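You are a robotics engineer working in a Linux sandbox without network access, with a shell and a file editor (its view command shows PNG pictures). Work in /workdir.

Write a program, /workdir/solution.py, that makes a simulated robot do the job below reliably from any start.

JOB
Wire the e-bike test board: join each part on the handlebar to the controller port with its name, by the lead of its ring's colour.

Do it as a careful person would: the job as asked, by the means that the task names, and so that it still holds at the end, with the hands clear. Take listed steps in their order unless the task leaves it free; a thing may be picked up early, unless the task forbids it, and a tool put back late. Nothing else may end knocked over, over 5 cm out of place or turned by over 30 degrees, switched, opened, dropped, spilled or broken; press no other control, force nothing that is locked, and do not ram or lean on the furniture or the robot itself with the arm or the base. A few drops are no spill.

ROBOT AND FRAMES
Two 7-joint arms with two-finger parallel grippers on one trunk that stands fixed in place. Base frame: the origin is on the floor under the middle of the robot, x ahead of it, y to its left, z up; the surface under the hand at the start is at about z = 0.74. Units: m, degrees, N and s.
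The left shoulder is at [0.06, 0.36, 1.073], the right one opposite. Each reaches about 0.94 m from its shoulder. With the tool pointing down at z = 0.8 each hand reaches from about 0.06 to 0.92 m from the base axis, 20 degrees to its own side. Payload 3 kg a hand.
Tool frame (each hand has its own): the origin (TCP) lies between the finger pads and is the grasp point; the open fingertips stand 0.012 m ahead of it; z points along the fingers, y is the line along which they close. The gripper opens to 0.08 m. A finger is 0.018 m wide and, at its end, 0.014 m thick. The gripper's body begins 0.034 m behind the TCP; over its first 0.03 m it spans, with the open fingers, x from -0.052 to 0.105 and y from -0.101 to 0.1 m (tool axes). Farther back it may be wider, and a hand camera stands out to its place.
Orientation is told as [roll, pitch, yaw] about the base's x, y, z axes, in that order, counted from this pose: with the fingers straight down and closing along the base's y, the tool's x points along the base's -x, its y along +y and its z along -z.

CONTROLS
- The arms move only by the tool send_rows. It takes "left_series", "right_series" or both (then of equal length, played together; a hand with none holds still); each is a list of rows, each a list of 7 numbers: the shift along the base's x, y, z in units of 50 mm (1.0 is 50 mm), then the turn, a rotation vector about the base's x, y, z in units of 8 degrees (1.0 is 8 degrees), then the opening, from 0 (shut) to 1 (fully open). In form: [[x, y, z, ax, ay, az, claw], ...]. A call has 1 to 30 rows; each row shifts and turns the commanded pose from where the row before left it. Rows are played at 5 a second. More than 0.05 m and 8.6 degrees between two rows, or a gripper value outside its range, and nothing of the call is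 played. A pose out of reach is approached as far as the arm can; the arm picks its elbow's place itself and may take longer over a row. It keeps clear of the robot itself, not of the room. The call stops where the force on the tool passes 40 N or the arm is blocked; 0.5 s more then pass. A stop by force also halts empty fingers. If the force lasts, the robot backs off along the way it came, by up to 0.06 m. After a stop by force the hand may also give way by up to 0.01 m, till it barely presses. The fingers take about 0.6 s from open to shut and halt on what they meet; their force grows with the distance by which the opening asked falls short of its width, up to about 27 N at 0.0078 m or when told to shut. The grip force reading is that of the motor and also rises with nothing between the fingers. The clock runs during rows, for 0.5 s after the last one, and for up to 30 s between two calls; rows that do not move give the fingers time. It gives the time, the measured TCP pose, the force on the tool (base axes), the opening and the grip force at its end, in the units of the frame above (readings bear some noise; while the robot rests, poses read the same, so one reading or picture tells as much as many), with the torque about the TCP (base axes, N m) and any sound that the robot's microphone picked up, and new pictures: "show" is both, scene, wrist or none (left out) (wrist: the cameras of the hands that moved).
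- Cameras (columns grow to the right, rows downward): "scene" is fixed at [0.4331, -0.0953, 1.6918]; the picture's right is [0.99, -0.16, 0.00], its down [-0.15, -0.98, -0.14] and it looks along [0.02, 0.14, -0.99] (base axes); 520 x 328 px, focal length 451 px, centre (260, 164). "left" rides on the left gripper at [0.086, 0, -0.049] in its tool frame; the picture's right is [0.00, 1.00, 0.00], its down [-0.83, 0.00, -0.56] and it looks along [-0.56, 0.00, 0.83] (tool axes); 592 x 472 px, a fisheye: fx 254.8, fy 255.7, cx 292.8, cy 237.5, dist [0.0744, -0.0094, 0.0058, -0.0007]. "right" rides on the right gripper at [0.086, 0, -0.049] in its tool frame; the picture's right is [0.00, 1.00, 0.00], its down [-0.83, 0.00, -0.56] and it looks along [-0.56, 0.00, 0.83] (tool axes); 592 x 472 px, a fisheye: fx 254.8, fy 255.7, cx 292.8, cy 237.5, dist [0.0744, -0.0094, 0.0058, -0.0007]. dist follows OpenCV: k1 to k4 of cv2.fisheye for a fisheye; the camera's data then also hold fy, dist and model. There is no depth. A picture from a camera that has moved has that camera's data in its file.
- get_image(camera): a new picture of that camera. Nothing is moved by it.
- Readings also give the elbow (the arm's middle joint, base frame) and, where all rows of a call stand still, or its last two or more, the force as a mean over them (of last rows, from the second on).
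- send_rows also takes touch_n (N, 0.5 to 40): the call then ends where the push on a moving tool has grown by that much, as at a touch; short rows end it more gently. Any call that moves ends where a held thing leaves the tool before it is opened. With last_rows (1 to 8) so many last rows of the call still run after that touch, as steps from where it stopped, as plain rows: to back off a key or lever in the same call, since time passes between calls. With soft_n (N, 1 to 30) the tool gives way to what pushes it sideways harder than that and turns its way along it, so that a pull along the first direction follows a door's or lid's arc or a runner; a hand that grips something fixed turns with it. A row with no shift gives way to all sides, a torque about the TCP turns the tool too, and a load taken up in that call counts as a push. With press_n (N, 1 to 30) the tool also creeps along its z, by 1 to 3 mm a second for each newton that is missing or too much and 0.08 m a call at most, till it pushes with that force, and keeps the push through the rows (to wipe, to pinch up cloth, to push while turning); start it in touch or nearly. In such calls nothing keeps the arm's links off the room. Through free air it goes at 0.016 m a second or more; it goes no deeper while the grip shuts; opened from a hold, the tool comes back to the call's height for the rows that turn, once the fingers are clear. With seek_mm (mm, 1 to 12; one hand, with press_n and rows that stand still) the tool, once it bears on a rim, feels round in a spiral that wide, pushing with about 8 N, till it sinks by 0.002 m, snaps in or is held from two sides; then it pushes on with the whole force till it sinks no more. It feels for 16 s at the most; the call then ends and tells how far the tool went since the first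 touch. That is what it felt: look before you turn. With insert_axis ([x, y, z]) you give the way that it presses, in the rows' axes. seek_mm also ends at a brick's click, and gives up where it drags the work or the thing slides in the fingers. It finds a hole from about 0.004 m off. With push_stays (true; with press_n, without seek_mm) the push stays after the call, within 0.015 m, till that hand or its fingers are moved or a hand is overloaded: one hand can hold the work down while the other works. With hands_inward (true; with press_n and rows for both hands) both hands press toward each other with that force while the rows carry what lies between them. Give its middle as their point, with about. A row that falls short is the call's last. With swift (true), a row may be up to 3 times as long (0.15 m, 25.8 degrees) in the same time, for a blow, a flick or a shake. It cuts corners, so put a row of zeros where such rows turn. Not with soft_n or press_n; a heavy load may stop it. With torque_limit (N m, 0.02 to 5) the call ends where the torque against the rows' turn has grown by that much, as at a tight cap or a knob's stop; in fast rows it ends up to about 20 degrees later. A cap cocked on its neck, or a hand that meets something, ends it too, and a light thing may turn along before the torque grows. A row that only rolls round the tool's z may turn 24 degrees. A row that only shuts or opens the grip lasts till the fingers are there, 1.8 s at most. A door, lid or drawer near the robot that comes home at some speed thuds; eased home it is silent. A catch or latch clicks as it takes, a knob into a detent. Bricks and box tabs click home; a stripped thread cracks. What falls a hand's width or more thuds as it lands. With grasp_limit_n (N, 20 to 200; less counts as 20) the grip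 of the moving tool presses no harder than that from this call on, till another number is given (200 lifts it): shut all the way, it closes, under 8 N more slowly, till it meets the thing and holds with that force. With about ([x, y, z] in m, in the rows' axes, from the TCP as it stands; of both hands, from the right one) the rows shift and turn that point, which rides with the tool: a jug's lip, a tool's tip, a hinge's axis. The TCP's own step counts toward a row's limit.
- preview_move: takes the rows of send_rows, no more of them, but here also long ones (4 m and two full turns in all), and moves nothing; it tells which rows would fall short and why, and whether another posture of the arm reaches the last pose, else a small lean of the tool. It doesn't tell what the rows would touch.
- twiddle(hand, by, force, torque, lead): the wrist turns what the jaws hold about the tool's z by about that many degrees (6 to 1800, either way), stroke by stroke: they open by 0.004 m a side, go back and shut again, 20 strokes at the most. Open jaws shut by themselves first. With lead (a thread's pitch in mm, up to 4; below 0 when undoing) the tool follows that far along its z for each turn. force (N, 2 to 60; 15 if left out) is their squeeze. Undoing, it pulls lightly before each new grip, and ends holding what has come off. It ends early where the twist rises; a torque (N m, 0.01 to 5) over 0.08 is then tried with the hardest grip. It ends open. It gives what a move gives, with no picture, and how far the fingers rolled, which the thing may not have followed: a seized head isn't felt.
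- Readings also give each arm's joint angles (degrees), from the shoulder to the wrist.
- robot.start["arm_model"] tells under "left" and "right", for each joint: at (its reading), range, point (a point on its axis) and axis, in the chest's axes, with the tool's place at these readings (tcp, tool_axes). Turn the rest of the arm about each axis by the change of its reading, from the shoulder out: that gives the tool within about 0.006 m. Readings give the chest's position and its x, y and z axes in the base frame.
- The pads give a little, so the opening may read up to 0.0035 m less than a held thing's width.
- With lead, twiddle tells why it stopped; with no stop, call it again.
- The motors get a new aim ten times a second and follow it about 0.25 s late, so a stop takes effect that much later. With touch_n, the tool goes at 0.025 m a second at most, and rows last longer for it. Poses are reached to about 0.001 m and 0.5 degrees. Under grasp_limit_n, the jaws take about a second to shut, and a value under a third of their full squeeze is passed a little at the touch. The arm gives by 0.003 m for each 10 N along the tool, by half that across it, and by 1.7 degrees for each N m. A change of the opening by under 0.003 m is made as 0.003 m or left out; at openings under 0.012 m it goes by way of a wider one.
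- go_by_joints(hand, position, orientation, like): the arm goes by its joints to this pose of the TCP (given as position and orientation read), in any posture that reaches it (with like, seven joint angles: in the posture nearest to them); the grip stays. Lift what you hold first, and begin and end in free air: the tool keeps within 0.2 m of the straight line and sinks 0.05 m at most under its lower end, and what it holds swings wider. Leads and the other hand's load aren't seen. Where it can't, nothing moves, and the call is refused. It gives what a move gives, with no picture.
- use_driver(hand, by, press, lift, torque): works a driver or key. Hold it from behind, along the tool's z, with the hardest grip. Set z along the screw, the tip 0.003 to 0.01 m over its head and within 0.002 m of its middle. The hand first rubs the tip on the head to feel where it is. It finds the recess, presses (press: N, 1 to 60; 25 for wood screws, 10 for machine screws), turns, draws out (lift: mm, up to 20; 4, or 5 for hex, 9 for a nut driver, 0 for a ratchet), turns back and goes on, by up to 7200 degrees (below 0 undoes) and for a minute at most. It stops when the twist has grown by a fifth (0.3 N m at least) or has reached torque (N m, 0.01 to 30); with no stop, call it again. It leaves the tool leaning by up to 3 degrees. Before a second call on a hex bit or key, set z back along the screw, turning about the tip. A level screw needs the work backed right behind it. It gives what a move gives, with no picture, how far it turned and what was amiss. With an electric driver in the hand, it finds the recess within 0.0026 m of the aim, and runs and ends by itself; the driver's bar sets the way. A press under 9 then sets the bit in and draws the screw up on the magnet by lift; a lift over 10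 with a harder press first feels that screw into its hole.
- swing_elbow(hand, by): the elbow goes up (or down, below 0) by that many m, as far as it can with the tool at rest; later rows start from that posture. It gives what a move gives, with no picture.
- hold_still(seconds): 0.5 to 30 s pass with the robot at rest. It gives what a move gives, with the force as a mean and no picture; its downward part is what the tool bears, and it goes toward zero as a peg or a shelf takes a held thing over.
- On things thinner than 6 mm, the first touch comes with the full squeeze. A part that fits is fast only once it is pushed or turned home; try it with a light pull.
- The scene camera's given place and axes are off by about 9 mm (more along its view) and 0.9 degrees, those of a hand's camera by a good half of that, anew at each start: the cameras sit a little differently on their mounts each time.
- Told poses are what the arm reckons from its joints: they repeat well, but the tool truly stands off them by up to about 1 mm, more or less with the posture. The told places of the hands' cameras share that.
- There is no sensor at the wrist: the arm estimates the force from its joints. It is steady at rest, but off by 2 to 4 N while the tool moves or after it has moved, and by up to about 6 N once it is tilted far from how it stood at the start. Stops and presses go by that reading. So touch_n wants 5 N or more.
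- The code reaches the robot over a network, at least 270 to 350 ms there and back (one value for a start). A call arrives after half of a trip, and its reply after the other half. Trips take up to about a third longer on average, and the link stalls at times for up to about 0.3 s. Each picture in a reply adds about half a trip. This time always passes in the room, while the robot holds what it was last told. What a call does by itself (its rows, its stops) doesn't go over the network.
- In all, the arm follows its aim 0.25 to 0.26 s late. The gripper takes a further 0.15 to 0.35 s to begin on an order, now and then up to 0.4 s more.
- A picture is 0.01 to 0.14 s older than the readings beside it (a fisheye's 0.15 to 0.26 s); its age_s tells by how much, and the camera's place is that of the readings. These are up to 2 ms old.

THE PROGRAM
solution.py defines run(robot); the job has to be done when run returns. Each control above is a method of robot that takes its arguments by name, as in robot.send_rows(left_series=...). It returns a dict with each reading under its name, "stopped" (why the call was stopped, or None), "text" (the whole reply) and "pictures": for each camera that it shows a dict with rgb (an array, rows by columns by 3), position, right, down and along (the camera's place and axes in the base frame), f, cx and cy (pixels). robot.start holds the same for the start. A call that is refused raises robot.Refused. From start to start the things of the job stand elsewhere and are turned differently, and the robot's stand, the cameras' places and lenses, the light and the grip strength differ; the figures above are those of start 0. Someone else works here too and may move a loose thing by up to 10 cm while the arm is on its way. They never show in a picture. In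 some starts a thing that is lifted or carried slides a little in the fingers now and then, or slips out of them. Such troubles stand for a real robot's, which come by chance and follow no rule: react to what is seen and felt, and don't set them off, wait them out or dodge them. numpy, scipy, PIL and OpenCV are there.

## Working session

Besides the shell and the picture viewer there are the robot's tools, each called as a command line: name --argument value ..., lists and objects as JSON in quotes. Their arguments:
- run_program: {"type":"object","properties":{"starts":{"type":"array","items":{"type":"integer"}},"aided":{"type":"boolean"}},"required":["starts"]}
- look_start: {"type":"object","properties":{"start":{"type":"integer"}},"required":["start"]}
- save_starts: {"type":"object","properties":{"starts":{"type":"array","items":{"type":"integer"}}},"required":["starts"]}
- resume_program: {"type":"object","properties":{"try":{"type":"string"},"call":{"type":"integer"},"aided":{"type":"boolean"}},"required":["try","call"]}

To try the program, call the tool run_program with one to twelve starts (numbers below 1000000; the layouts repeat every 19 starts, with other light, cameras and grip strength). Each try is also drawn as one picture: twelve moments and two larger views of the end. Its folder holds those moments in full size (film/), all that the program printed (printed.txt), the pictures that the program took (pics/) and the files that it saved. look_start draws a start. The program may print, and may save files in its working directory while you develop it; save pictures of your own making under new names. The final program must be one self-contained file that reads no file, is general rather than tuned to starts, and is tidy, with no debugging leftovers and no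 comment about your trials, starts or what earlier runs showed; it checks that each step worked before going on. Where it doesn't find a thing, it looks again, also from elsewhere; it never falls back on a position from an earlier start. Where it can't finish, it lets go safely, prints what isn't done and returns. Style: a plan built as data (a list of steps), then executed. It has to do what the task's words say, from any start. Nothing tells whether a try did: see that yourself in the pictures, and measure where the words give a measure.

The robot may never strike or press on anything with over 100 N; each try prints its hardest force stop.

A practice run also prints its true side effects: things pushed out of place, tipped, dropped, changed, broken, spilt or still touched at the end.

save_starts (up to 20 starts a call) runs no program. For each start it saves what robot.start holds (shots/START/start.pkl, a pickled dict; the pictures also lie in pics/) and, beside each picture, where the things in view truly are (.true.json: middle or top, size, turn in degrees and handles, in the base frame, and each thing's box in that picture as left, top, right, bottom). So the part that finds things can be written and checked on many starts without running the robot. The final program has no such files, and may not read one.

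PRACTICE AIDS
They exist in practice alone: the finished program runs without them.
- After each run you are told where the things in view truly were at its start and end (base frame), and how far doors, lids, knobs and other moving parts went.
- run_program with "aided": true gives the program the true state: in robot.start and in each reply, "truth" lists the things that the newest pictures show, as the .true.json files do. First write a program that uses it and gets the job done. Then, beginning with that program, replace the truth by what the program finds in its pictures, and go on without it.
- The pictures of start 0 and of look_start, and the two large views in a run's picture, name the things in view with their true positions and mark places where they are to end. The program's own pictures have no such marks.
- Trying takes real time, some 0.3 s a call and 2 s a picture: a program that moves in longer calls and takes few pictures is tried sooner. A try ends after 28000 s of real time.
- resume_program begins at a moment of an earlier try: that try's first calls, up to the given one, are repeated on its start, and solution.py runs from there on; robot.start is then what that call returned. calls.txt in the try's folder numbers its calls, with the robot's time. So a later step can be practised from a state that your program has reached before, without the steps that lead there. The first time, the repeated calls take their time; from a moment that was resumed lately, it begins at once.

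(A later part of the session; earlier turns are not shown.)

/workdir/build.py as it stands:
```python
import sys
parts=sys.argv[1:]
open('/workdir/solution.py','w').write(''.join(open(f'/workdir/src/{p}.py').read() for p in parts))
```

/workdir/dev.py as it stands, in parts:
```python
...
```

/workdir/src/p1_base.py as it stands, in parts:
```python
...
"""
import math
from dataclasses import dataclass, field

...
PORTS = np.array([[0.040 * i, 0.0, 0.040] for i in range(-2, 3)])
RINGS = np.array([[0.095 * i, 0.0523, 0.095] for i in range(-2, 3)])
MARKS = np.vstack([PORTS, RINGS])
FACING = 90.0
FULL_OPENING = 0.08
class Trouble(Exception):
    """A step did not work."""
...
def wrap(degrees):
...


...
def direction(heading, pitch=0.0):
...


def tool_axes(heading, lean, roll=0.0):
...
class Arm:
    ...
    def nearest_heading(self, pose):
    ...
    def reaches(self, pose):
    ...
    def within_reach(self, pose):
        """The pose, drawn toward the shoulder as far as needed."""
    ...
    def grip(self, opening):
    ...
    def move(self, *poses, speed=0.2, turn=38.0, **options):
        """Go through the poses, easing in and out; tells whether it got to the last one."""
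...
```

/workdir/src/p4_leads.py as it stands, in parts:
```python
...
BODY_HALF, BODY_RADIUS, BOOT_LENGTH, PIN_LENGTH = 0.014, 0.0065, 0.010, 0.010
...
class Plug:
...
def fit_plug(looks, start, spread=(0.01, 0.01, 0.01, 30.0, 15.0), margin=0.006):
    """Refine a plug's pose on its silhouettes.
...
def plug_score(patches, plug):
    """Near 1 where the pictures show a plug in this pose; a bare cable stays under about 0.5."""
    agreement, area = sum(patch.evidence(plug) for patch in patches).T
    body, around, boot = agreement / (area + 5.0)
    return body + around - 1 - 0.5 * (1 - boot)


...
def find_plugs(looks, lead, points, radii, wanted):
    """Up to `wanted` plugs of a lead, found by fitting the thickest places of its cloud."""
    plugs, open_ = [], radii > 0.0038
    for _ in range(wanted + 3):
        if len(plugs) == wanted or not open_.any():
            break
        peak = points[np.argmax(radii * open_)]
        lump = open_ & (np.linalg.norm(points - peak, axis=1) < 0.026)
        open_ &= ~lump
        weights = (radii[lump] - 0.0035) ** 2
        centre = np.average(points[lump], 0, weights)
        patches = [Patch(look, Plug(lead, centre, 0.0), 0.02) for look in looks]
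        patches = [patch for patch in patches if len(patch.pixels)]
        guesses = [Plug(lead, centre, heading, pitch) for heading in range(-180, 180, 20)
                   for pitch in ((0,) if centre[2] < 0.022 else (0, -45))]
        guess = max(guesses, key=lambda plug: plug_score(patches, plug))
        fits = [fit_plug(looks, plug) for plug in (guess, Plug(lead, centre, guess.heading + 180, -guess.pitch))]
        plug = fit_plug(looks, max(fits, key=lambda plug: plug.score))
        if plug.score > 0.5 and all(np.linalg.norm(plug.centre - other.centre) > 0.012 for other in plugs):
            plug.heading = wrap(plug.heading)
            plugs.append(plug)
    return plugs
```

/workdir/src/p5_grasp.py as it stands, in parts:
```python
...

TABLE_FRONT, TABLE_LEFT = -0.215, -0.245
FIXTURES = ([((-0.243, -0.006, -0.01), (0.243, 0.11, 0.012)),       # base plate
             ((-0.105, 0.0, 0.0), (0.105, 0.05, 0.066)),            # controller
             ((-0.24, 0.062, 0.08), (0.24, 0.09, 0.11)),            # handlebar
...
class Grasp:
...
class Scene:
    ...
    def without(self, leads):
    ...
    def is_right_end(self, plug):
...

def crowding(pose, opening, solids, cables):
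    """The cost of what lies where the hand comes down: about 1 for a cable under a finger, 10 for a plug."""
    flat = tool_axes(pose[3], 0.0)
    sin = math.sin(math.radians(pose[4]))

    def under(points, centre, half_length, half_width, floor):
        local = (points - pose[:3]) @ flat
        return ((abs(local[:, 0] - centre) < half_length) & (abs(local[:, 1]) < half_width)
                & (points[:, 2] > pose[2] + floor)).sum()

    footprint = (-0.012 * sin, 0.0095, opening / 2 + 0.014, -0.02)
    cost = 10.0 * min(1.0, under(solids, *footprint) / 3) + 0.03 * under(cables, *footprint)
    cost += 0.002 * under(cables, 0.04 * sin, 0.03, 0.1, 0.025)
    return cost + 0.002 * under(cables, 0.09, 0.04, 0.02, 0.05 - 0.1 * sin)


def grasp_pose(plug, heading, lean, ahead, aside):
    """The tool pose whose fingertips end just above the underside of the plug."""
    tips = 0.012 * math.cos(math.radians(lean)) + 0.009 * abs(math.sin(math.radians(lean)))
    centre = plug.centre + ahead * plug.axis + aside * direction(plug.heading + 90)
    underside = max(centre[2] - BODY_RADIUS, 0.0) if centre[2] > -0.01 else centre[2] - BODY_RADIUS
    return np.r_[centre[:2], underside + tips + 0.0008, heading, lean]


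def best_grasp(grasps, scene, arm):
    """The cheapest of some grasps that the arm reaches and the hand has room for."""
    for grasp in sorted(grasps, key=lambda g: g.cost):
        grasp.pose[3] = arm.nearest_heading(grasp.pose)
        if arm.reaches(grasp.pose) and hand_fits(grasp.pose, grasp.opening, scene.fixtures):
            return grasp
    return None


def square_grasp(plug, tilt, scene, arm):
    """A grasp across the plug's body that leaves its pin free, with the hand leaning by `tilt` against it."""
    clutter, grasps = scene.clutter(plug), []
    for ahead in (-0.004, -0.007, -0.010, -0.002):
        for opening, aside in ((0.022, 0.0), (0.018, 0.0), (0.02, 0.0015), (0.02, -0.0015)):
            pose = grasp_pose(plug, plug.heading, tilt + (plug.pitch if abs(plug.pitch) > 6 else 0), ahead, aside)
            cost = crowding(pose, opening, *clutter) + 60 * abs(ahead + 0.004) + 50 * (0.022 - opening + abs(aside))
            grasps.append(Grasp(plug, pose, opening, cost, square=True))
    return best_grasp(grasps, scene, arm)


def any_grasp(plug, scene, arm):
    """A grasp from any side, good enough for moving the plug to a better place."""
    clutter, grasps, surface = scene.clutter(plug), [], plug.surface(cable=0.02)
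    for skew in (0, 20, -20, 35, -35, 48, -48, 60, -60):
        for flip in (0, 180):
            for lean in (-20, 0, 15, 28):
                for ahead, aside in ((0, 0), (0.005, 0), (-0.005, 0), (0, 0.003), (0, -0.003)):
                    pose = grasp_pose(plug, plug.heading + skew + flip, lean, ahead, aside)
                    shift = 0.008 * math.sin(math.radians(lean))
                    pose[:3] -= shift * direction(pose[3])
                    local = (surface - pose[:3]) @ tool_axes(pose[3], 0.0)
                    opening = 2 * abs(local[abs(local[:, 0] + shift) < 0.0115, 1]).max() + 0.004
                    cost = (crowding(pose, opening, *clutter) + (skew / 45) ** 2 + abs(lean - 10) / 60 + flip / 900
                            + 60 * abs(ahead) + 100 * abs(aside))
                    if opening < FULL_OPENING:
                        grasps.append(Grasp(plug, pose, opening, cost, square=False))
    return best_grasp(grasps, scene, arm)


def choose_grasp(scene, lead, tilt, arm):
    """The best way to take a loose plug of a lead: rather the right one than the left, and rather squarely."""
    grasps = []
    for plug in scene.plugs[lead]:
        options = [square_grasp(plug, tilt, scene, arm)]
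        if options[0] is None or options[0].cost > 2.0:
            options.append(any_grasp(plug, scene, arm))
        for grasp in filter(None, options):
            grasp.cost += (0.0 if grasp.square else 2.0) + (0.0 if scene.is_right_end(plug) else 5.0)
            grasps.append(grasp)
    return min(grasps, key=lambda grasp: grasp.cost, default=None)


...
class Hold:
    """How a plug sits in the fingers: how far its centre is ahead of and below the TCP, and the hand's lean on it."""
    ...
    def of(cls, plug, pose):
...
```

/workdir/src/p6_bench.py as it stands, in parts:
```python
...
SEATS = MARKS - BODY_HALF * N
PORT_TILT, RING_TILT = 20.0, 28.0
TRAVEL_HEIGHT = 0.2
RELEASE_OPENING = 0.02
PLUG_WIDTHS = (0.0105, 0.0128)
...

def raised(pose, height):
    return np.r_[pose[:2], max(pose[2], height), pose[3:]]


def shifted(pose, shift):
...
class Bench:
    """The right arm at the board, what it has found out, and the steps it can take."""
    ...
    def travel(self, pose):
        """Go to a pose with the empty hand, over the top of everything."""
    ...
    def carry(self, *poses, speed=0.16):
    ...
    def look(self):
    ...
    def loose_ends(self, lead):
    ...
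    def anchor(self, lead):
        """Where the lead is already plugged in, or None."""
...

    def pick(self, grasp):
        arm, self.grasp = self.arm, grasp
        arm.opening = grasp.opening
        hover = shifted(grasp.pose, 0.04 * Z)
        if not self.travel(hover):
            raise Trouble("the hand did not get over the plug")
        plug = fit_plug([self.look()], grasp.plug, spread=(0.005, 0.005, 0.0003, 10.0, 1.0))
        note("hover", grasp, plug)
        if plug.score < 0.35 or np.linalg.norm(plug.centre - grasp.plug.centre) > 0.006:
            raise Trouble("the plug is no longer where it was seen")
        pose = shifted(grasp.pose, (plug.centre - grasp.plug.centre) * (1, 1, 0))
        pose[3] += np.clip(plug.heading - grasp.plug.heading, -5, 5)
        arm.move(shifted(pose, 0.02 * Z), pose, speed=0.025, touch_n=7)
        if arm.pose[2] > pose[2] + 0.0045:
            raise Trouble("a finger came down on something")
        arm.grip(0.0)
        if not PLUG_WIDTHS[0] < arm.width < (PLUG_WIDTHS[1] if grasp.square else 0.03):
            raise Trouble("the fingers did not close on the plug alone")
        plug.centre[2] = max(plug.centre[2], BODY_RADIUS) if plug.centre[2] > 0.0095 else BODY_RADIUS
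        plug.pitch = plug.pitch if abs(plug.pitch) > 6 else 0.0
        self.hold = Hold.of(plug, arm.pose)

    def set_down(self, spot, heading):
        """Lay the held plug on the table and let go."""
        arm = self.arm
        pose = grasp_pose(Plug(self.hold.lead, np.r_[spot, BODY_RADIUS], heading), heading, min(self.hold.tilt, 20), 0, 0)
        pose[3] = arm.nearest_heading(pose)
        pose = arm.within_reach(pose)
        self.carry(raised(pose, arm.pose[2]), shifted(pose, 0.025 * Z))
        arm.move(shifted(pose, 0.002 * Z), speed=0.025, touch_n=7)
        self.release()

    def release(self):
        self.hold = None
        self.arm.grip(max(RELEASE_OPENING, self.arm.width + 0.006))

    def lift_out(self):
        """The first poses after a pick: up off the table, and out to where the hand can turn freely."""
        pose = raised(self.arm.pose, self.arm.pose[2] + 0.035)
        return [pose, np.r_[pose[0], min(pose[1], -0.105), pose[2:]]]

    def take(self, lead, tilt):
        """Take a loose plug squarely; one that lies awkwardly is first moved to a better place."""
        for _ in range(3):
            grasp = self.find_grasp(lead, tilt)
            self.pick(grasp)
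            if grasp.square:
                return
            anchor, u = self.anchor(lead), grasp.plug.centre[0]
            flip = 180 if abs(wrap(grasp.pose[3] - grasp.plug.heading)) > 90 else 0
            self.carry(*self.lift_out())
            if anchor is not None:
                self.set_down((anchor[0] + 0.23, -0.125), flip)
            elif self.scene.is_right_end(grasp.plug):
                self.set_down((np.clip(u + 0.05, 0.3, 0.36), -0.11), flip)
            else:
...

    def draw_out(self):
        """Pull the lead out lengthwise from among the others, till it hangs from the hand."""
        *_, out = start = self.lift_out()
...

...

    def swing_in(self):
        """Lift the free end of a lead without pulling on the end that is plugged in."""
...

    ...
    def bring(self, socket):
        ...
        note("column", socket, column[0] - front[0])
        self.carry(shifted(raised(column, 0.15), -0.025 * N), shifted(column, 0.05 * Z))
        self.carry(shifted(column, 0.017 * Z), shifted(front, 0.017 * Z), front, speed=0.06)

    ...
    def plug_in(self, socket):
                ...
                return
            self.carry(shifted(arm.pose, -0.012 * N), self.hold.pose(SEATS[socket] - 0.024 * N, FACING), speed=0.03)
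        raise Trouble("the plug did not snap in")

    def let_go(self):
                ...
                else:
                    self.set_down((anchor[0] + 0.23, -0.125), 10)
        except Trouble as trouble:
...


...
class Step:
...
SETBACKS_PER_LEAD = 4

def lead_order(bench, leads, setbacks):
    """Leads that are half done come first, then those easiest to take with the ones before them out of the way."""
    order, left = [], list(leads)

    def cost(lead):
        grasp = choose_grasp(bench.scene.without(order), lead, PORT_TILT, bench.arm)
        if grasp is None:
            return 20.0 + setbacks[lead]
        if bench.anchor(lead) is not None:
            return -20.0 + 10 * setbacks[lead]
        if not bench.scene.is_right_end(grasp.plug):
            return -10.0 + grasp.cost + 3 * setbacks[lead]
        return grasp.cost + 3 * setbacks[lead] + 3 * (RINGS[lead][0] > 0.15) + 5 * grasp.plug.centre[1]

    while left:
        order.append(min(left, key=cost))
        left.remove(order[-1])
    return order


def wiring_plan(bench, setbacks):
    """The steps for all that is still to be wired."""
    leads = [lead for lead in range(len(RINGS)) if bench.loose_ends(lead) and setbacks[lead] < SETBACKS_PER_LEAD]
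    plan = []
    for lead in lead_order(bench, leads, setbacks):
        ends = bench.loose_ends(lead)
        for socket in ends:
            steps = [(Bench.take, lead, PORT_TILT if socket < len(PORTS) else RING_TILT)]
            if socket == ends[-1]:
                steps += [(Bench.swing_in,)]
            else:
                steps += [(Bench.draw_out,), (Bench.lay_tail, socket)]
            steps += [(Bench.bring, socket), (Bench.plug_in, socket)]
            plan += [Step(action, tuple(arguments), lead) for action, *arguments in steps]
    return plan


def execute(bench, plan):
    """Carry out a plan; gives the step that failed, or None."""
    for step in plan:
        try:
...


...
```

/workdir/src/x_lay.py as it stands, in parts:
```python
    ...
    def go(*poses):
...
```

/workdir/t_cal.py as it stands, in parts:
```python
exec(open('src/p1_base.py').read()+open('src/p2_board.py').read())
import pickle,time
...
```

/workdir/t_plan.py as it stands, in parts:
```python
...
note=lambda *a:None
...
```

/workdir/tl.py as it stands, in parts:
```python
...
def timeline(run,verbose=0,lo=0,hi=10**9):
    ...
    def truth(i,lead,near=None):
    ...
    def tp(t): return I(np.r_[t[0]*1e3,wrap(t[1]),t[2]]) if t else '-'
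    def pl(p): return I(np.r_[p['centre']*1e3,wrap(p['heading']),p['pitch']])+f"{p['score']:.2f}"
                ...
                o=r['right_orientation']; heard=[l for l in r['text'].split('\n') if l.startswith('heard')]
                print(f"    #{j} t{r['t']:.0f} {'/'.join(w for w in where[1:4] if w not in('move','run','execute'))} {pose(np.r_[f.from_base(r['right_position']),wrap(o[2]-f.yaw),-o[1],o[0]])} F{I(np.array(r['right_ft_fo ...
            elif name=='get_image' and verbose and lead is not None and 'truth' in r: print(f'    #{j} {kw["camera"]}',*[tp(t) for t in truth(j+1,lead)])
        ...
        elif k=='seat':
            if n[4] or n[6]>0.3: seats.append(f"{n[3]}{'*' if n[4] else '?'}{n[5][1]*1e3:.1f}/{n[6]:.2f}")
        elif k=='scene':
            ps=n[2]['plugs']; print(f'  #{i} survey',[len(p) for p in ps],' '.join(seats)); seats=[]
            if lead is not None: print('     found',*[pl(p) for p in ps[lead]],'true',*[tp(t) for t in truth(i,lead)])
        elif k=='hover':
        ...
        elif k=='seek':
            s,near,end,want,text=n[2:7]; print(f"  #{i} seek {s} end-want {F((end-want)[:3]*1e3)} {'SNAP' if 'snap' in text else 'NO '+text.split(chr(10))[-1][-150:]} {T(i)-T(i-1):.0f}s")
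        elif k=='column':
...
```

```bash
cd /workdir && python - <<'EOF'
def sub(path,*pairs):
    s=open(path).read()
    for a,b in pairs:
        assert s.count(a)==1,(s.count(a),a)
        s=s.replace(a,b)
    open(path,'w').write(s)
open('edit.py','w').write('''def sub(path,*pairs):
    s=open(path).read()
    for a,b in pairs:
        assert s.count(a)==1,(s.count(a),a)
        s=s.replace(a,b)
    open(path,'w').write(s)
def between(path,a,b,new):
    s=open(path).read(); assert s.count(a)==1,(s.count(a),a); i=s.index(a); j=s.index(b,i+1) if b else len(s)
    open(path,'w').write(s[:i]+new+s[j:])
''')
from edit import *
sub('src/p4_leads.py',("""    body, around, boot = agreement / (area + 5.0)
    return body + around - 1 - 0.5 * (1 - boot)""","""    body, around, _ = agreement / (area + 5.0)
    return body + around - 1 - 0.5 * (area[2] - agreement[2]) / (area[2] + 5.0)"""))
between('src/p5_grasp.py','def crowding(','def best_grasp','''def crowding(pose, opening, solids, cables):
    """The cost of what lies where the hand comes down: up to 4 for a cable that may be caught, 10 for a plug."""
    flat = tool_axes(pose[3], 0.0)
    sin = math.sin(math.radians(pose[4]))

    def under(points, centre, half_length, half_width, floor):
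        local = (points - pose[:3]) @ flat
        return ((abs(local[:, 0] - centre) < half_length) & (abs(local[:, 1]) < half_width) & (points[:, 2] > floor)).sum()

    tips = pose[2] - tip_depth(pose[4])
    floor = tips + 0.003 if tips > CABLE_THICKNESS else -1.0
    cost = 10.0 * min(1.0, under(solids, -0.012 * sin, 0.0095, opening / 2 + 0.014, -1.0) / 3)
    cost += min(2.0, 0.02 * under(cables, -0.012 * sin, 0.0095, opening / 2 + 0.014, floor))
    cost += min(2.0, 0.1 * under(cables, -0.012 * sin, 0.0095, opening / 2 + 0.002, floor))
    cost += 0.002 * under(cables, 0.04 * sin, 0.03, 0.1, pose[2] + 0.025)
    return cost + 0.002 * under(cables, 0.09, 0.04, 0.02, pose[2] + 0.05 - 0.1 * sin)


def tip_depth(lean):
    """How far the lowest edge of the fingertips is below the TCP."""
    return 0.012 * math.cos(math.radians(lean)) + 0.009 * abs(math.sin(math.radians(lean)))


def grasp_pose(plug, heading, lean, ahead=0.0, aside=0.0, above=0.0008):
    """The tool pose whose fingertips end just above the underside of the plug."""
    centre = plug.centre + ahead * plug.axis + aside * direction(plug.heading + 90)
    underside = max(centre[2] - BODY_RADIUS, 0.0) if centre[2] > -0.01 else centre[2] - BODY_RADIUS
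    return np.r_[centre[:2], underside + tip_depth(lean) + above, heading, lean]


''')
sub('src/p5_grasp.py',("TABLE_FRONT, TABLE_LEFT = -0.215, -0.245\n","TABLE_FRONT, TABLE_LEFT = -0.215, -0.245\nCABLE_THICKNESS = 0.005\n"),
("for ahead in (-0.004, -0.007, -0.010, -0.002):","for ahead in (-0.006, -0.009, -0.012, -0.004):"),
("abs(ahead + 0.004)","abs(ahead + 0.006)"),
("tilt + (plug.pitch if abs(plug.pitch) > 6 else 0), ahead, aside)","tilt + plug.pitch, ahead, aside)"))
between('src/p5_grasp.py','def any_grasp(','def choose_grasp','''def any_grasp(plug, scene, arm):
    """A grasp from any side, maybe above a neighbouring cable, good enough for moving the plug to a better place."""
    clutter, grasps, surface = scene.clutter(plug), [], plug.surface(cable=0.02)
    skews = (0, 20, -20, 35, -35, 48, -48, 60, -60)
    postures = [(lean, 0.0008) for lean in (-20, 0, 15, 28)] + [(0, CABLE_THICKNESS + 0.0007)]
    offsets = ((0, 0), (0.005, 0), (-0.005, 0), (0, 0.003), (0, -0.003))
    for skew, flip, (lean, above), (ahead, aside) in itertools.product(skews, (0, 180), postures, offsets):
        pose = grasp_pose(plug, plug.heading + skew + flip, lean, ahead, aside, above)
        shift = 0.008 * math.sin(math.radians(lean))
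        pose[:3] -= shift * direction(pose[3])
        local = (surface - pose[:3]) @ tool_axes(pose[3], 0.0)
        opening = 2 * abs(local[abs(local[:, 0] + shift) < 0.0115, 1]).max() + 0.005
        cost = (crowding(pose, opening, *clutter) + (skew / 45) ** 2 + abs(lean - 10) / 60 + flip / 900
                + 60 * abs(ahead) + 100 * abs(aside) + 50 * above)
        if opening < FULL_OPENING:
            grasps.append(Grasp(plug, pose, opening, cost, square=False))
    return best_grasp(grasps, scene, arm)


''')
sub('src/p5_grasp.py',("options[0].cost > 2.0","options[0].cost > 1.5"),("(0.0 if grasp.square else 2.0)","(0.0 if grasp.square else 1.2)"))
sub('src/p1_base.py',("import math\n","import itertools\nimport math\n"))
sub('src/p4_leads.py',("""            plug.heading = wrap(plug.heading)
""","""            plug.heading = wrap(plug.heading)
            if abs(plug.pitch) < 6 and abs(plug.centre[2] - BODY_RADIUS) < 0.003:
                plug.centre[2], plug.pitch = BODY_RADIUS, 0.0
"""))
p='src/p6_bench.py'
between(p,'    def pick(self, grasp):','    def lift_out','''    def pick(self, grasp):
        arm, self.grasp = self.arm, grasp
        arm.opening = grasp.opening
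        if not self.travel(shifted(grasp.pose, 0.055 * Z)):
            raise Trouble("the hand did not get over the plug")
        plug = fit_plug([self.look()], grasp.plug, spread=(0.005, 0.005, 0.0003, 10.0, 1.0))
        note("hover", grasp, plug)
        moved, side = plug.centre - grasp.plug.centre, direction(grasp.pose[3] + 90)
        if plug.score < 0.35 or np.linalg.norm(moved) > 0.006:
            raise Trouble("the plug is no longer where it was seen")
        pose = shifted(grasp.pose, (moved @ side) * side)
        arm.move(shifted(pose, 0.025 * Z), pose, speed=0.025, touch_n=7)
        if arm.pose[2] > pose[2] + 0.0045:
            raise Trouble("a finger came down on something")
        self.close_on(grasp.plug, PLUG_WIDTHS[1] if grasp.square else 0.03)

    def close_on(self, plug, widest):
        self.arm.grip(0.0)
        if not PLUG_WIDTHS[0] < self.arm.width < widest:
            raise Trouble("the fingers did not close on the plug alone")
        self.hold = Hold.of(plug, self.arm.pose)

    def set_down(self, spot, heading):
        """Lay the held plug on the table and let go."""
        arm = self.arm
        pose = self.hold.pose(np.r_[spot, BODY_RADIUS], heading)
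        pose[3] = arm.nearest_heading(pose)
        pose = arm.within_reach(pose)
        self.carry(raised(pose, arm.pose[2]), shifted(pose, 0.025 * Z))
        arm.move(shifted(pose, 0.001 * Z), speed=0.025, touch_n=7)
        self.release()

    def release(self):
        self.hold = None
        self.arm.grip(np.clip(self.arm.width + 0.006, RELEASE_OPENING, FULL_OPENING))

    def free_spot(self, lead):
        """A place on the table, within the lead's reach from its anchor, that is clear of the other leads."""
        others = np.vstack(self.scene.without([lead]).clouds + [np.ones((1, 3))])[:, :2]
        spots = [self.anchor(lead)[:2] + 0.27 * direction(angle)[:2] for angle in range(-36, -14, 3)]
        return max(spots, key=lambda spot: min(np.linalg.norm(others - spot, axis=1).min(), 0.04) - 0.1 * abs(spot[1] + 0.14))

''')
sub(p,("""                self.set_down((anchor[0] + 0.23, -0.125), flip)""","""                self.set_down(self.free_spot(lead), 10 + flip)"""),
("""                    self.set_down((anchor[0] + 0.23, -0.125), 10)""","""                    self.set_down(self.free_spot(self.hold.lead), 10)"""),
("""        self.release()
        arm.move(raised(arm.pose, TRAVEL_HEIGHT))""","""        if arm.opening == 0.0:
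            self.release()
        arm.move(raised(arm.pose, TRAVEL_HEIGHT))"""),
("""            self.carry(shifted(arm.pose, -0.012 * N), self.hold""","""            arm.move(shifted(arm.pose, -0.016 * N), speed=0.03)
            self.carry(self.hold"""))
between(p,'    def draw_out(self):','    def swing_in','''    def landing(self, port):
        """The poses from which the hanging end is laid out: far enough to the right for it to be dragged in."""
        for u in np.arange(MARKS[port][0] + 0.33, 0.0, -0.01):
            first = np.array([u + 0.05, -0.115, 0.34, 15, 50])
            if self.arm.reaches(first):
                return u, first

    def draw_out(self, port):
        """Pull the lead out lengthwise from among the others, till it stands on its other end."""
        *_, out = start = self.lift_out()
        u, end = self.landing(port)
        if self.scene.is_right_end(self.grasp.plug):
            self.carry(*start, (max(out[0] + 0.02, u - 0.06), (out[1] - 0.115) / 2, 0.14, 0, 30), end)
        else:
            self.carry(*start, (min(out[0], -0.24), -0.115, 0.15, 180, 30), (-0.28, -0.11, 0.38, 170, 50))
            self.carry_over(port)

    def carry_over(self, port):
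        """Carry the hanging lead high over the wired ones to the landing place."""
        _, end = self.landing(port)
        u = self.arm.pose[0]
        self.carry((u, -0.08, 0.49, min(self.arm.pose[3], 150), 50), (0.27, -0.09, 0.49, 40, 50), raised(end, 0.39), end,
                   speed=0.12)

    def unplug(self, socket, lead):
        """Take a seated plug out again."""
        arm, plug = self.arm, Plug(lead, SEATS[socket], FACING)
        pose = Hold(lead, 0.006, 0.0087, tilt_for(socket)).pose(plug.centre, FACING)
        arm.opening, self.scene_is_fresh = RELEASE_OPENING, False
        self.travel(shifted(pose, 0.06 * Z - 0.025 * N))
        arm.move(shifted(pose, 0.025 * Z - 0.01 * N), pose, speed=0.025, touch_n=10)
        self.close_on(plug, PLUG_WIDTHS[1])
        self.seated.discard(socket)
        arm.move(shifted(pose, -0.03 * N), speed=0.02)
        self.carry(shifted(pose, 0.12 * Z - 0.06 * N))

    def lay_tail(self, port):
        """Let the other end settle under the hand, then lay it on the table, pulling all the way so that it cannot roll."""
        u, end = self.landing(port)
        self.carry(raised(end, 0.38), speed=0.03)
        self.carry((u + 0.035, -0.085, 0.38, 50, 50), (u, -0.07, 0.38, 90, 50), speed=0.05)
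        self.carry((u - 0.02, -0.06, 0.345, 100, 50), (u - 0.12, -0.05, 0.315, 120, 45), (u - 0.24, -0.05, 0.225, 128, 30),
                   (min(MARKS[port][0], u - 0.31), -0.05, 0.155, 115, 20), speed=0.12)

''')
sub(p,("PORT_TILT, RING_TILT = 20.0, 28.0\n",""),
("def raised(pose, height):",'''def tilt_for(socket):
    """How far the hand leans on a plug so that it keeps off what stands above the socket."""
    return 20.0 if socket < len(PORTS) else 28.0


def raised(pose, height):'''),
("shifted(raised(column, 0.15), -0.025 * N), shifted(column, 0.05 * Z))","shifted(raised(column, 0.15), -0.01 * N), shifted(column, 0.04 * Z))"))
between(p,'def lead_order(','def execute','''def lead_order(bench, leads, setbacks):
    """Leads that are half done come first, then those easiest to take with the ones before them out of the way."""
    order, left = [], list(leads)

    def cost(lead):
        if bench.anchor(lead) is not None:
            return -20.0 + 10 * setbacks[lead]
        scene, port = bench.scene.without(order), bench.sockets[lead][0]
        grasp = choose_grasp(scene, lead, tilt_for(port), bench.arm)
        if grasp is None:
            return 20.0
        if not scene.is_right_end(grasp.plug):
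            return -10.0 + grasp.cost + 2 * setbacks[lead]
        tail = MARKS[port] + (0.26, -0.145, -0.04)
        crowded = any((np.linalg.norm(cloud - tail, axis=1) < 0.03).any() for cloud in scene.without([lead]).clouds)
        return grasp.cost + 2 * setbacks[lead] + 3 * (RINGS[lead][0] > 0.15) + 8 * grasp.plug.centre[1] + crowded

    while left:
        order.append(min(left, key=cost))
        left.remove(order[-1])
    return order


def lead_steps(bench, lead):
    port, ring = bench.sockets[lead]
    ends = bench.loose_ends(lead)
    steps = []
    if len(ends) == 2:
        steps = [(Bench.take, lead, tilt_for(port)), (Bench.draw_out, port)]
    elif not choose_grasp(bench.scene, lead, tilt_for(ends[0]), bench.arm):
        steps = [(Bench.unplug, port + ring - ends[0], lead), (Bench.carry_over, port)]
    if steps:
        steps += [(Bench.lay_tail, port), (Bench.bring, port), (Bench.plug_in, port)]
    last = ring if steps else ends[0]
    steps += [(Bench.take, lead, tilt_for(last)), (Bench.swing_in,), (Bench.bring, last), (Bench.plug_in, last)]
    return [Step(action, tuple(arguments), lead) for action, *arguments in steps]


def wiring_plan(bench, setbacks):
    """The steps for all that is still to be wired."""
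    leads = [lead for lead in range(len(RINGS)) if bench.loose_ends(lead) and setbacks[lead] < SETBACKS_PER_LEAD]
    return [step for lead in lead_order(bench, leads, setbacks) for step in lead_steps(bench, lead)]


''')
EOF
python t_plan.py 0 1 2 3 4 5 6 7 8 9 10 11; python t_plugs.py 2>&1 | tail -5 | cut -c1-200; python build.py p1_base p2_board p3_read p4_leads p5_grasp p6_bench dev_rec
```

```text
0 3.7s green R sq 0.0 | orange R sq 0.0 | blue R sq 0.0 | yellow R pinch-35/-20 2.3 | red R sq 0.0
1 1.5s green R sq 0.0 | orange R sq 0.0 | blue R sq 0.0 | yellow R pinch0/15 1.6 | red R sq 0.0
2 3.4s green R sq 0.0 | orange R sq 0.0 | blue R sq 0.0 | yellow R sq 0.4 | red R pinch20/15 1.5
3 5.5s green R sq 0.1 | orange R sq 0.0 | blue R sq 0.8 | yellow R pinch-20/-20 1.9 | red R sq 0.0
4 3.9s green R sq 0.0 | orange R sq 0.0 | blue R sq 0.0 | yellow R pinch-180/15 1.5 | red R pinch160/15 1.7
5 1.9s green R sq 0.0 | blue R sq 0.0 | orange R sq 0.0 | yellow R pinch-20/0 1.6 | red R sq 0.0
6 2.9s green R sq 0.0 | orange R sq 0.0 | blue R sq 0.6 | red R sq 0.0 | yellow R pinch-35/-20 2.6
7 2.8s green R sq 0.0 | blue R sq 0.0 | orange R pinch20/28 1.7 | yellow R pinch0/0 2.0 | red R pinch35/15 1.9
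8 1.5s yellow L pinch-160/28 6.9 | orange R sq 0.0 | green R sq 0.0 | blue R sq 0.0 | red R sq 0.0
9 2.6s green R sq 0.0 | blue R sq 0.0 | orange R sq 0.0 | yellow R pinch0/0 1.4 | red R sq 0.0
10 0.8s yellow L pinch-160/28 6.9 | blue R sq 0.0 | orange R sq 0.0 | green R sq 0.0 | red R sq 0.0
11 3.9s green R sq 0.0 | orange R sq 0.0 | blue R sq 0.0 | yellow R pinch132/15 2.7 | red R sq 0.0
7 mean [-0.9 -1.  -0.7  0.2  0.  89.1] sd [0.3 0.3 0.3 0.6 0.  1.4] t [0.4 1.1 3.6]
8 mean [-0.7 -1.2 -0.1 -0.2  0.  84.9] sd [0.7 0.3 0.  0.4 0.  2.8] t [0.4 0.4 1.8]
9 mean [ 1.9 -0.5  1.   0.3  0.2 84.2] sd [0.6 0.5 0.3 0.9 0.6 2. ] t [0.3 0.3 2. ]
10 mean [ 1.1  0.3  0.9  0.3  0.1 80. ] sd [1.1 0.3 0.5 0.7 0.3 4.5] t [0.4 0.5 2.9]
11 mean [-1.4  1.7  1.8 -0.2  0.2 81.2] sd [0.4 0.3 0.3 0.5 0.6 3.3] t [0.4 0.4 2.4]
```

```bash
cd /workdir && python build.py p1_base p2_board p3_read p4_leads p5_grasp p6_bench dev_rec && python -c "import solution" && wc -l solution.py && ls runs | tail -4
```

```text
1216 solution.py
008_start3
008_start4
009_start0
010_start0
```

run_program --starts '[0,3,4,10]' --aided true

```text
start 0: the program ran to its end; ended at 1004 s after 444 calls; force stops 0; side effects: eb red lead a on the floor; eb red lead b on the floor; picture: runs/011_start0/film.png
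truly, at the start (base frame, m): orange lead middle [0.502, -0.077, 0.743]; orange plug middle [0.378, 0.05, 0.746], turned 44.0 degrees; orange plug middle [0.626, -0.204, 0.746], turned -136.0 degrees; yellow lead middle [0.543, 0.039, 0.743]; yellow plug middle [0.42, 0.168, 0.746], turned 43.0 degrees; yellow plug middle [0.665, -0.09, 0.746], turned -137.0 degrees; green lead middle [0.43, -0.043, 0.743]; green plug middle [0.314, 0.092, 0.746], turned 40.0 degrees; green plug middle [0.545, -0.178, 0.746], turned -140.0 degrees; blue lead middle [0.475, -0.013, 0.743]; blue plug middle [0.349, 0.113, 0.746], turned 45.0 degrees; blue plug middle [0.601, -0.138, 0.746], turned -135.0 degrees; red lead middle [0.545, -0.037, 0.743]; red plug middle [0.416, 0.086, 0.746], turned 47.0 degrees; red plug middle [0.674, -0.159, 0.746], turned -133.0 degrees
truly, at the end (base frame, m): orange lead middle [0.44, 0.085, 0.801]; orange plug middle [0.465, 0.218, 0.835], turned -45.0 degrees; orange plug middle [0.534, 0.075, 0.78], turned -45.0 degrees; yellow lead middle [0.47, 0.049, 0.802]; yellow plug middle [0.532, 0.15, 0.835], turned -45.0 degrees; yellow plug middle [0.506, 0.103, 0.781], turned -44.0 degrees; green lead middle [0.537, -0.068, 0.774]; green plug middle [0.416, -0.071, 0.751], turned 100.0 degrees; green plug middle [0.619, -0.01, 0.78], turned -45.0 degrees; blue lead middle [0.56, -0.041, 0.79]; blue plug middle [0.667, 0.016, 0.835], turned -45.0 degrees; blue plug middle [0.563, 0.046, 0.78], turned -45.0 degrees; red lead middle [0.346, -0.058, 0.004]; red plug middle [0.501, 0.016, 0.007], turned -81.0 degrees; red plug middle [0.228, -0.186, 0.007], turned 156.0 degrees; thirteen-tooth cog middle [1.047, -0.276, 0.761], turned -45.0 degrees
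Setback with the green lead (take): no plug of it lies where the hand can take it.
Setback with the orange lead (take): no plug of it lies where the hand can take it.
Setback with the blue lead (take): no plug of it lies where the hand can take it.
Setback with the red lead (take): no plug of it lies where the hand can take it.
Setback with the red lead (unplug): the hand was held up on its way.
Setback with the red lead (take): no plug of it lies where the hand can take it.
Setback with the red lead (take): no plug of it lies where the hand can take it.
Not done: the leads red.
real s 1508 cpu 112 sim 1003.0

start 3: the program ran to its end; ended at 901 s after 378 calls; force stops 0; side effects: none; picture: runs/011_start3/film.png
truly, at the start (base frame, m): orange lead middle [0.577, -0.081, 0.743]; orange plug middle [0.448, 0.042, 0.746], turned 46.0 degrees; orange plug middle [0.705, -0.204, 0.746], turned -134.0 degrees; yellow lead middle [0.633, 0.019, 0.743]; yellow plug middle [0.511, 0.149, 0.746], turned 43.0 degrees; yellow plug middle [0.755, -0.11, 0.746], turned -137.0 degrees; green lead middle [0.509, -0.049, 0.743]; green plug middle [0.381, 0.074, 0.746], turned 46.0 degrees; green plug middle [0.637, -0.172, 0.746], turned -134.0 degrees; blue lead middle [0.53, -0.009, 0.743]; blue plug middle [0.406, 0.119, 0.746], turned 44.0 degrees; blue plug middle [0.654, -0.137, 0.746], turned -136.0 degrees; red lead middle [0.68, -0.077, 0.743]; red plug middle [0.586, 0.074, 0.747], turned 34.0 degrees; red plug middle [0.776, -0.228, 0.746], turned -146.0 degrees
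truly, at the end (base frame, m): orange lead middle [0.509, 0.086, 0.799]; orange plug middle [0.536, 0.218, 0.835], turned -45.0 degrees; orange plug middle [0.605, 0.075, 0.78], turned -45.0 degrees; yellow lead middle [0.541, 0.05, 0.798]; yellow plug middle [0.603, 0.15, 0.835], turned -45.0 degrees; yellow plug middle [0.577, 0.103, 0.78], turned -45.0 degrees; green lead middle [0.652, -0.035, 0.786]; green plug middle [0.67, 0.083, 0.835], turned -45.0 degrees; green plug middle [0.69, -0.01, 0.781], turned -45.0 degrees; blue lead middle [0.641, -0.035, 0.773]; blue plug middle [0.737, 0.016, 0.834], turned -45.0 degrees; blue plug middle [0.633, 0.046, 0.78], turned -45.0 degrees; red lead middle [0.677, -0.082, 0.791]; red plug middle [0.805, -0.051, 0.835], turned -45.0 degrees; red plug middle [0.662, 0.018, 0.78], turned -45.0 degrees
Setback with the green lead (take): no plug of it lies where the hand can take it.
Setback with the green lead (take): no plug of it lies where the hand can take it.
Setback with the orange lead (take): no plug of it lies where the hand can take it.
All five leads are wired.
real s 1374 cpu 116 sim 900.4

start 4: the program ran to its end; ended at 763 s after 313 calls; force stops 0; side effects: none; picture: runs/011_start4/film.png
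truly, at the start (base frame, m): orange lead middle [0.553, -0.062, 0.743]; orange plug middle [0.428, 0.063, 0.746], turned 45.0 degrees; orange plug middle [0.679, -0.188, 0.746], turned -135.0 degrees; yellow lead middle [0.574, 0.039, 0.744]; yellow plug middle [0.459, 0.162, 0.746], turned 58.0 degrees; yellow plug middle [0.591, -0.121, 0.747], turned 165.0 degrees; green lead middle [0.495, -0.077, 0.743]; green plug middle [0.369, 0.049, 0.746], turned 45.0 degrees; green plug middle [0.621, -0.202, 0.746], turned -135.0 degrees; blue lead middle [0.546, -0.013, 0.743]; blue plug middle [0.42, 0.113, 0.746], turned 45.0 degrees; blue plug middle [0.672, -0.138, 0.746], turned -135.0 degrees; red lead middle [0.654, -0.021, 0.743]; red plug middle [0.541, 0.116, 0.747], turned 36.0 degrees; red plug middle [0.782, -0.144, 0.746], turned -130.0 degrees
truly, at the end (base frame, m): orange lead middle [0.533, 0.091, 0.785]; orange plug middle [0.536, 0.217, 0.835], turned -43.0 degrees; orange plug middle [0.605, 0.075, 0.78], turned -45.0 degrees; yellow lead middle [0.539, 0.052, 0.792]; yellow plug middle [0.603, 0.151, 0.835], turned -45.0 degrees; yellow plug middle [0.577, 0.103, 0.78], turned -45.0 degrees; green lead middle [0.65, -0.038, 0.793]; green plug middle [0.67, 0.083, 0.835], turned -44.0 degrees; green plug middle [0.69, -0.01, 0.78], turned -45.0 degrees; blue lead middle [0.631, -0.039, 0.784]; blue plug middle [0.737, 0.016, 0.835], turned -45.0 degrees; blue plug middle [0.633, 0.047, 0.78], turned -45.0 degrees; red lead middle [0.676, -0.082, 0.794]; red plug middle [0.804, -0.051, 0.835], turned -45.0 degrees; red plug middle [0.662, 0.018, 0.781], turned -44.0 degrees
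Setback with the yellow lead (take): no plug of it lies where the hand can take it.
All five leads are wired.
real s 1197 cpu 66 sim 761.7

start 10: the program ran to its end; ended at 872 s after 360 calls; force stops 0; side effects: none; picture: runs/011_start10/film.png
truly, at the start (base frame, m): orange lead middle [0.627, -0.129, 0.743]; orange plug middle [0.492, -0.012, 0.747], turned 52.0 degrees; orange plug middle [0.753, -0.254, 0.746], turned -136.0 degrees; yellow lead middle [0.611, 0.036, 0.743]; yellow plug middle [0.48, 0.156, 0.746], turned 48.0 degrees; yellow plug middle [0.743, -0.084, 0.746], turned -132.0 degrees; green lead middle [0.498, -0.048, 0.743]; green plug middle [0.369, 0.074, 0.746], turned 47.0 degrees; green plug middle [0.617, -0.179, 0.746], turned -142.0 degrees; blue lead middle [0.571, -0.09, 0.743]; blue plug middle [0.463, 0.051, 0.747], turned 37.0 degrees; blue plug middle [0.681, -0.23, 0.747], turned -144.0 degrees; red lead middle [0.551, 0.003, 0.743]; red plug middle [0.426, 0.13, 0.746], turned 44.0 degrees; red plug middle [0.676, -0.124, 0.746], turned -136.0 degrees
truly, at the end (base frame, m): orange lead middle [0.515, 0.083, 0.812]; orange plug middle [0.536, 0.217, 0.836], turned -45.0 degrees; orange plug middle [0.605, 0.075, 0.78], turned -45.0 degrees; yellow lead middle [0.542, 0.052, 0.789]; yellow plug middle [0.603, 0.15, 0.835], turned -45.0 degrees; yellow plug middle [0.577, 0.103, 0.78], turned -43.0 degrees; green lead middle [0.628, -0.025, 0.78]; green plug middle [0.67, 0.083, 0.835], turned -44.0 degrees; green plug middle [0.69, -0.01, 0.78], turned -45.0 degrees; blue lead middle [0.638, -0.038, 0.776]; blue plug middle [0.737, 0.016, 0.835], turned -44.0 degrees; blue plug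 middle [0.633, 0.046, 0.78], turned -45.0 degrees; red lead middle [0.678, -0.085, 0.796]; red plug middle [0.805, -0.051, 0.835], turned -44.0 degrees; red plug middle [0.662, 0.018, 0.78], turned -45.0 degrees
Setback with the yellow lead (take): a finger came down on something.
Setback with the yellow lead (take): a finger came down on something.
Setback with the orange lead (take): a finger came down on something.
All five leads are wired.
real s 1259 cpu 93 sim 871.2
```

```bash
cd /workdir && python - <<'EOF'
from edit import *
sub('tl.py',("""            ps=n[2]['plugs']; print(f'  #{i} survey',[len(p) for p in ps],' '.join(seats)); seats=[]
            if lead is not None: print('     found',*[pl(p) for p in ps[lead]],'true',*[tp(t) for t in truth(i,lead)])""",
"""            ps=n[2]['plugs']; print(f'  #{i} sv',''.join(str(len(p)) for p in ps),' '.join(seats),end=' '); seats=[]
            loose=lambda ts:[t for t in ts if np.linalg.norm(MARKS-0.014*N-t[0],axis=1).min()>0.004]
            print(*(['found',*[pl(p) for p in ps[lead]],'true',*[tp(t) for t in loose(truth(i,lead))]] if lead is not None else []))"""),
("if n[4] or n[6]>0.3: seats","if (n[4] and (n[6]<0.45 or abs(n[5][1])>0.003)) or (not n[4] and n[6]>0.3): seats"),
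("(r['stopped'] or '')[:110]","(r['stopped'] or '').split(':',1)[-1][:45]"),
("'NO '+text.split(chr(10))[-1][-150:]","'NO'"))
EOF
python tl.py 011_start0 | grep -v 'hold\|SNAP\|column'
```

```text
  #17 sv 22222 5?11.9/0.40 
#17 t28 take (2, 20.0) green
  #19 hover sq (140,-185,15,-5,20) o22 c0.0 fit (144,-186,6,-5,-1)0.72 true (146,-185,6,-5,0)
#32 t83 take (2, 28.0) green
  #39 sv 22022 5?12.5/0.37 found true (83,-261,-132,-112,-86)
  #46 sv 22022  found true (83,-261,-132,-112,-86)
  #53 sv 22022  found true (83,-261,-132,-112,-86)
  #61 sv 22022 5?12.0/0.38 found true (83,-261,-132,-112,-86)
    #64 t153 unplug (81,-50,49,90,20,-0) F(-2,-0,1) w12.0  ['heard: pop']
#78 t193 take (2, 28.0) green
  #85 sv 22122 5?12.3/0.38 found (338,-151,6,7,0)0.87 true (339,-152,7,8,0)
  #87 hover sq (332,-152,16,7,28) o22 c0.0 fit (338,-152,6,8,-1)0.83 true (339,-152,7,8,0)
#97 t237 take (0, 20.0) orange
  #104 sv 22022 5?12.1/0.46 found (-133,-141,6,180,0)0.75 (222,-146,6,-1,0)0.81 true (-134,-142,7,179,0) (221,-146,7,-1,0)
  #106 hover sq (216,-145,15,-1,20) o22 c0.0 fit (221,-146,6,-1,-1)0.68 true (221,-146,7,-1,0)
#119 t291 take (0, 28.0) orange
  #126 sv 02022 5?12.0/0.39 found true (-35,-260,-131,-106,-86)
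  #133 sv 02022 7*3.1/0.55 found true (-35,-260,-131,-106,-86)
  #140 sv 02022  found true (-35,-260,-131,-106,-86)
  #148 sv 02022 5?12.6/0.33 found true (-35,-260,-131,-106,-86)
    #151 t358 unplug (-39,-50,49,90,20,-0) F(-1,-1,2) w12.0  ['heard: pop']
#165 t396 take (0, 28.0) orange
  #172 sv 12022 5?12.4/0.35 found (203,-123,6,22,0)0.85 true (204,-123,7,23,0)
  #174 hover sq (198,-125,16,22,28) o22 c0.0 fit (203,-123,6,22,-1)0.94 true (204,-123,7,23,0)
#184 t438 take (3, 20.0) blue
  #191 sv 02022 5*1.8/0.33 found (-197,-117,6,179,0)0.73 (157,-117,6,0,0)0.82 true (-199,-117,7,180,0) (157,-117,7,-0,0)
  #193 hover sq (151,-117,15,0,20) o22 c0.1 fit (156,-118,6,-1,-1)0.77 true (157,-117,7,-0,0)
#206 t494 take (3, 28.0) blue
  #213 sv 02002 5*2.0/0.36 found true (-5,-258,-133,-124,-86)
  #220 sv 02002 5*3.3/0.55 found true (-5,-258,-133,-124,-86)
  #227 sv 02002  found true (-5,-258,-133,-124,-86)
  #235 sv 02002 5*1.6/0.34 found true (-5,-258,-133,-124,-86)
    #238 t558 unplug (1,-49,48,90,20,-0) F(-1,-0,3) w12.0  ['heard: pop']
#252 t596 take (3, 28.0) blue
  #259 sv 02012 5*1.6/0.34 found (232,-125,6,25,0)0.89 true (232,-126,7,26,0)
  #261 hover sq (227,-128,16,25,28) o22 c0.0 fit (231,-126,6,26,-1)0.84 true (232,-126,7,26,0)
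#271 t638 take (1, 20.0) yellow
  #278 sv 02002 5*1.9/0.32 found (-186,-28,6,179,0)0.73 (168,-37,6,0,0)0.69 true (-187,-28,6,178,0) (169,-38,6,-2,0)
  #280 hover pinch (171,-40,16,145,28) o32 c2.4 fit (167,-37,6,-4,1)0.83 true (169,-38,6,-2,0)
  #293 sv 02002 5*2.0/0.35 found (301,-110,6,-2,0)0.76 (-48,-43,6,168,0)0.76 true (-48,-43,7,169,0) (301,-111,6,-3,0)
  #295 hover sq (295,-109,15,-2,20) o22 c0.0 fit (300,-110,6,-3,-1)0.92 true (301,-111,6,-3,0)
  #306 seek 0 end-want (0.2,-1.9,1.4) NO 12s
#313 t748 take (1, 28.0) yellow
  #320 sv 01002 5*1.7/0.35 found (171,-133,6,18,0)0.84 true (171,-133,7,19,0)
  #322 hover sq (165,-135,16,18,28) o22 c0.1 fit (171,-133,6,19,-1)0.93 true (171,-133,7,19,0)
#332 t790 take (4, 20.0) red
  #339 sv 00002 5*1.7/0.35 6*3.5/0.58 found (-131,-90,6,-178,0)0.79 (223,-82,6,4,0)0.78 true (-132,-91,7,-179,0) (224,-83,6,3,0)
  #341 hover sq (217,-82,15,4,20) o22 c0.2 fit (223,-83,6,3,-1)0.80 true (224,-83,6,3,0)
#354 t845 take (4, 28.0) red
  #361 sv 00000 5*1.8/0.35 6*3.6/0.57 found true (5,-258,-131,-116,-86)
  #368 sv 00000 5*3.1/0.53 6*3.2/0.33 8*4.2/0.43 found true (5,-258,-131,-116,-86)
  #375 sv 00000 6*4.6/0.37 found true (5,-258,-131,-116,-86)
  #383 sv 00000 5*1.7/0.35 6*3.6/0.58 found true (5,-258,-131,-116,-86)
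    #386 t905 unplug (37,-44,54,90,21,1) F(-7,8,10) w11.5  ['heard: pop']
    #387 t907 carry/unplug (44,-85,164,90,19,-1) F(-1,0,-0) w11.5  ['heard: pop']
    #390 t915 set_down/let_go (48,-173,23,150,20,-0) F(0,-2,4) w11.3  the force on the tool changed by as much as  
    #392 t919 let_go (48,-173,199,150,20,-0) F(-0,0,1) w19.3  ['heard: thud, thud']
  #400 sv 00000 5*1.6/0.30 6*3.7/0.56 7*17.0/-0.06 found true (-22,-79,-733,54,0) (-73,-415,-733,-69,0)
#400 t930 take (4, 20.0) red
  #407 sv 00000 6*3.1/0.34 7*17.9/-0.03 8*3.8/0.42 found true (-22,-79,-733,54,0) (-73,-415,-733,-69,0)
  #414 sv 00000 5*3.3/0.46 6*5.3/0.37 7*19.4/-0.07 found true (-22,-79,-733,54,0) (-73,-415,-733,-69,0)
  #422 sv 00000 5*1.6/0.34 6*3.6/0.58 7*18.0/-0.05 found true (-22,-79,-733,54,0) (-73,-415,-733,-69,0)
#422 t966 take (4, 20.0) red
  #429 sv 00000 5*3.6/0.52 6*3.5/0.35 7*19.4/-0.03 8*3.6/0.45 found true (-22,-79,-733,54,0) (-73,-415,-733,-69,0)
  #436 sv 00000 6*4.8/0.37 7*19.4/-0.07 found true (-22,-79,-733,54,0) (-73,-415,-733,-69,0)
  #444 sv 00000 5*1.9/0.37 6*3.7/0.60 7*18.4/-0.04 found true (-22,-79,-733,54,0) (-73,-415,-733,-69,0)
```

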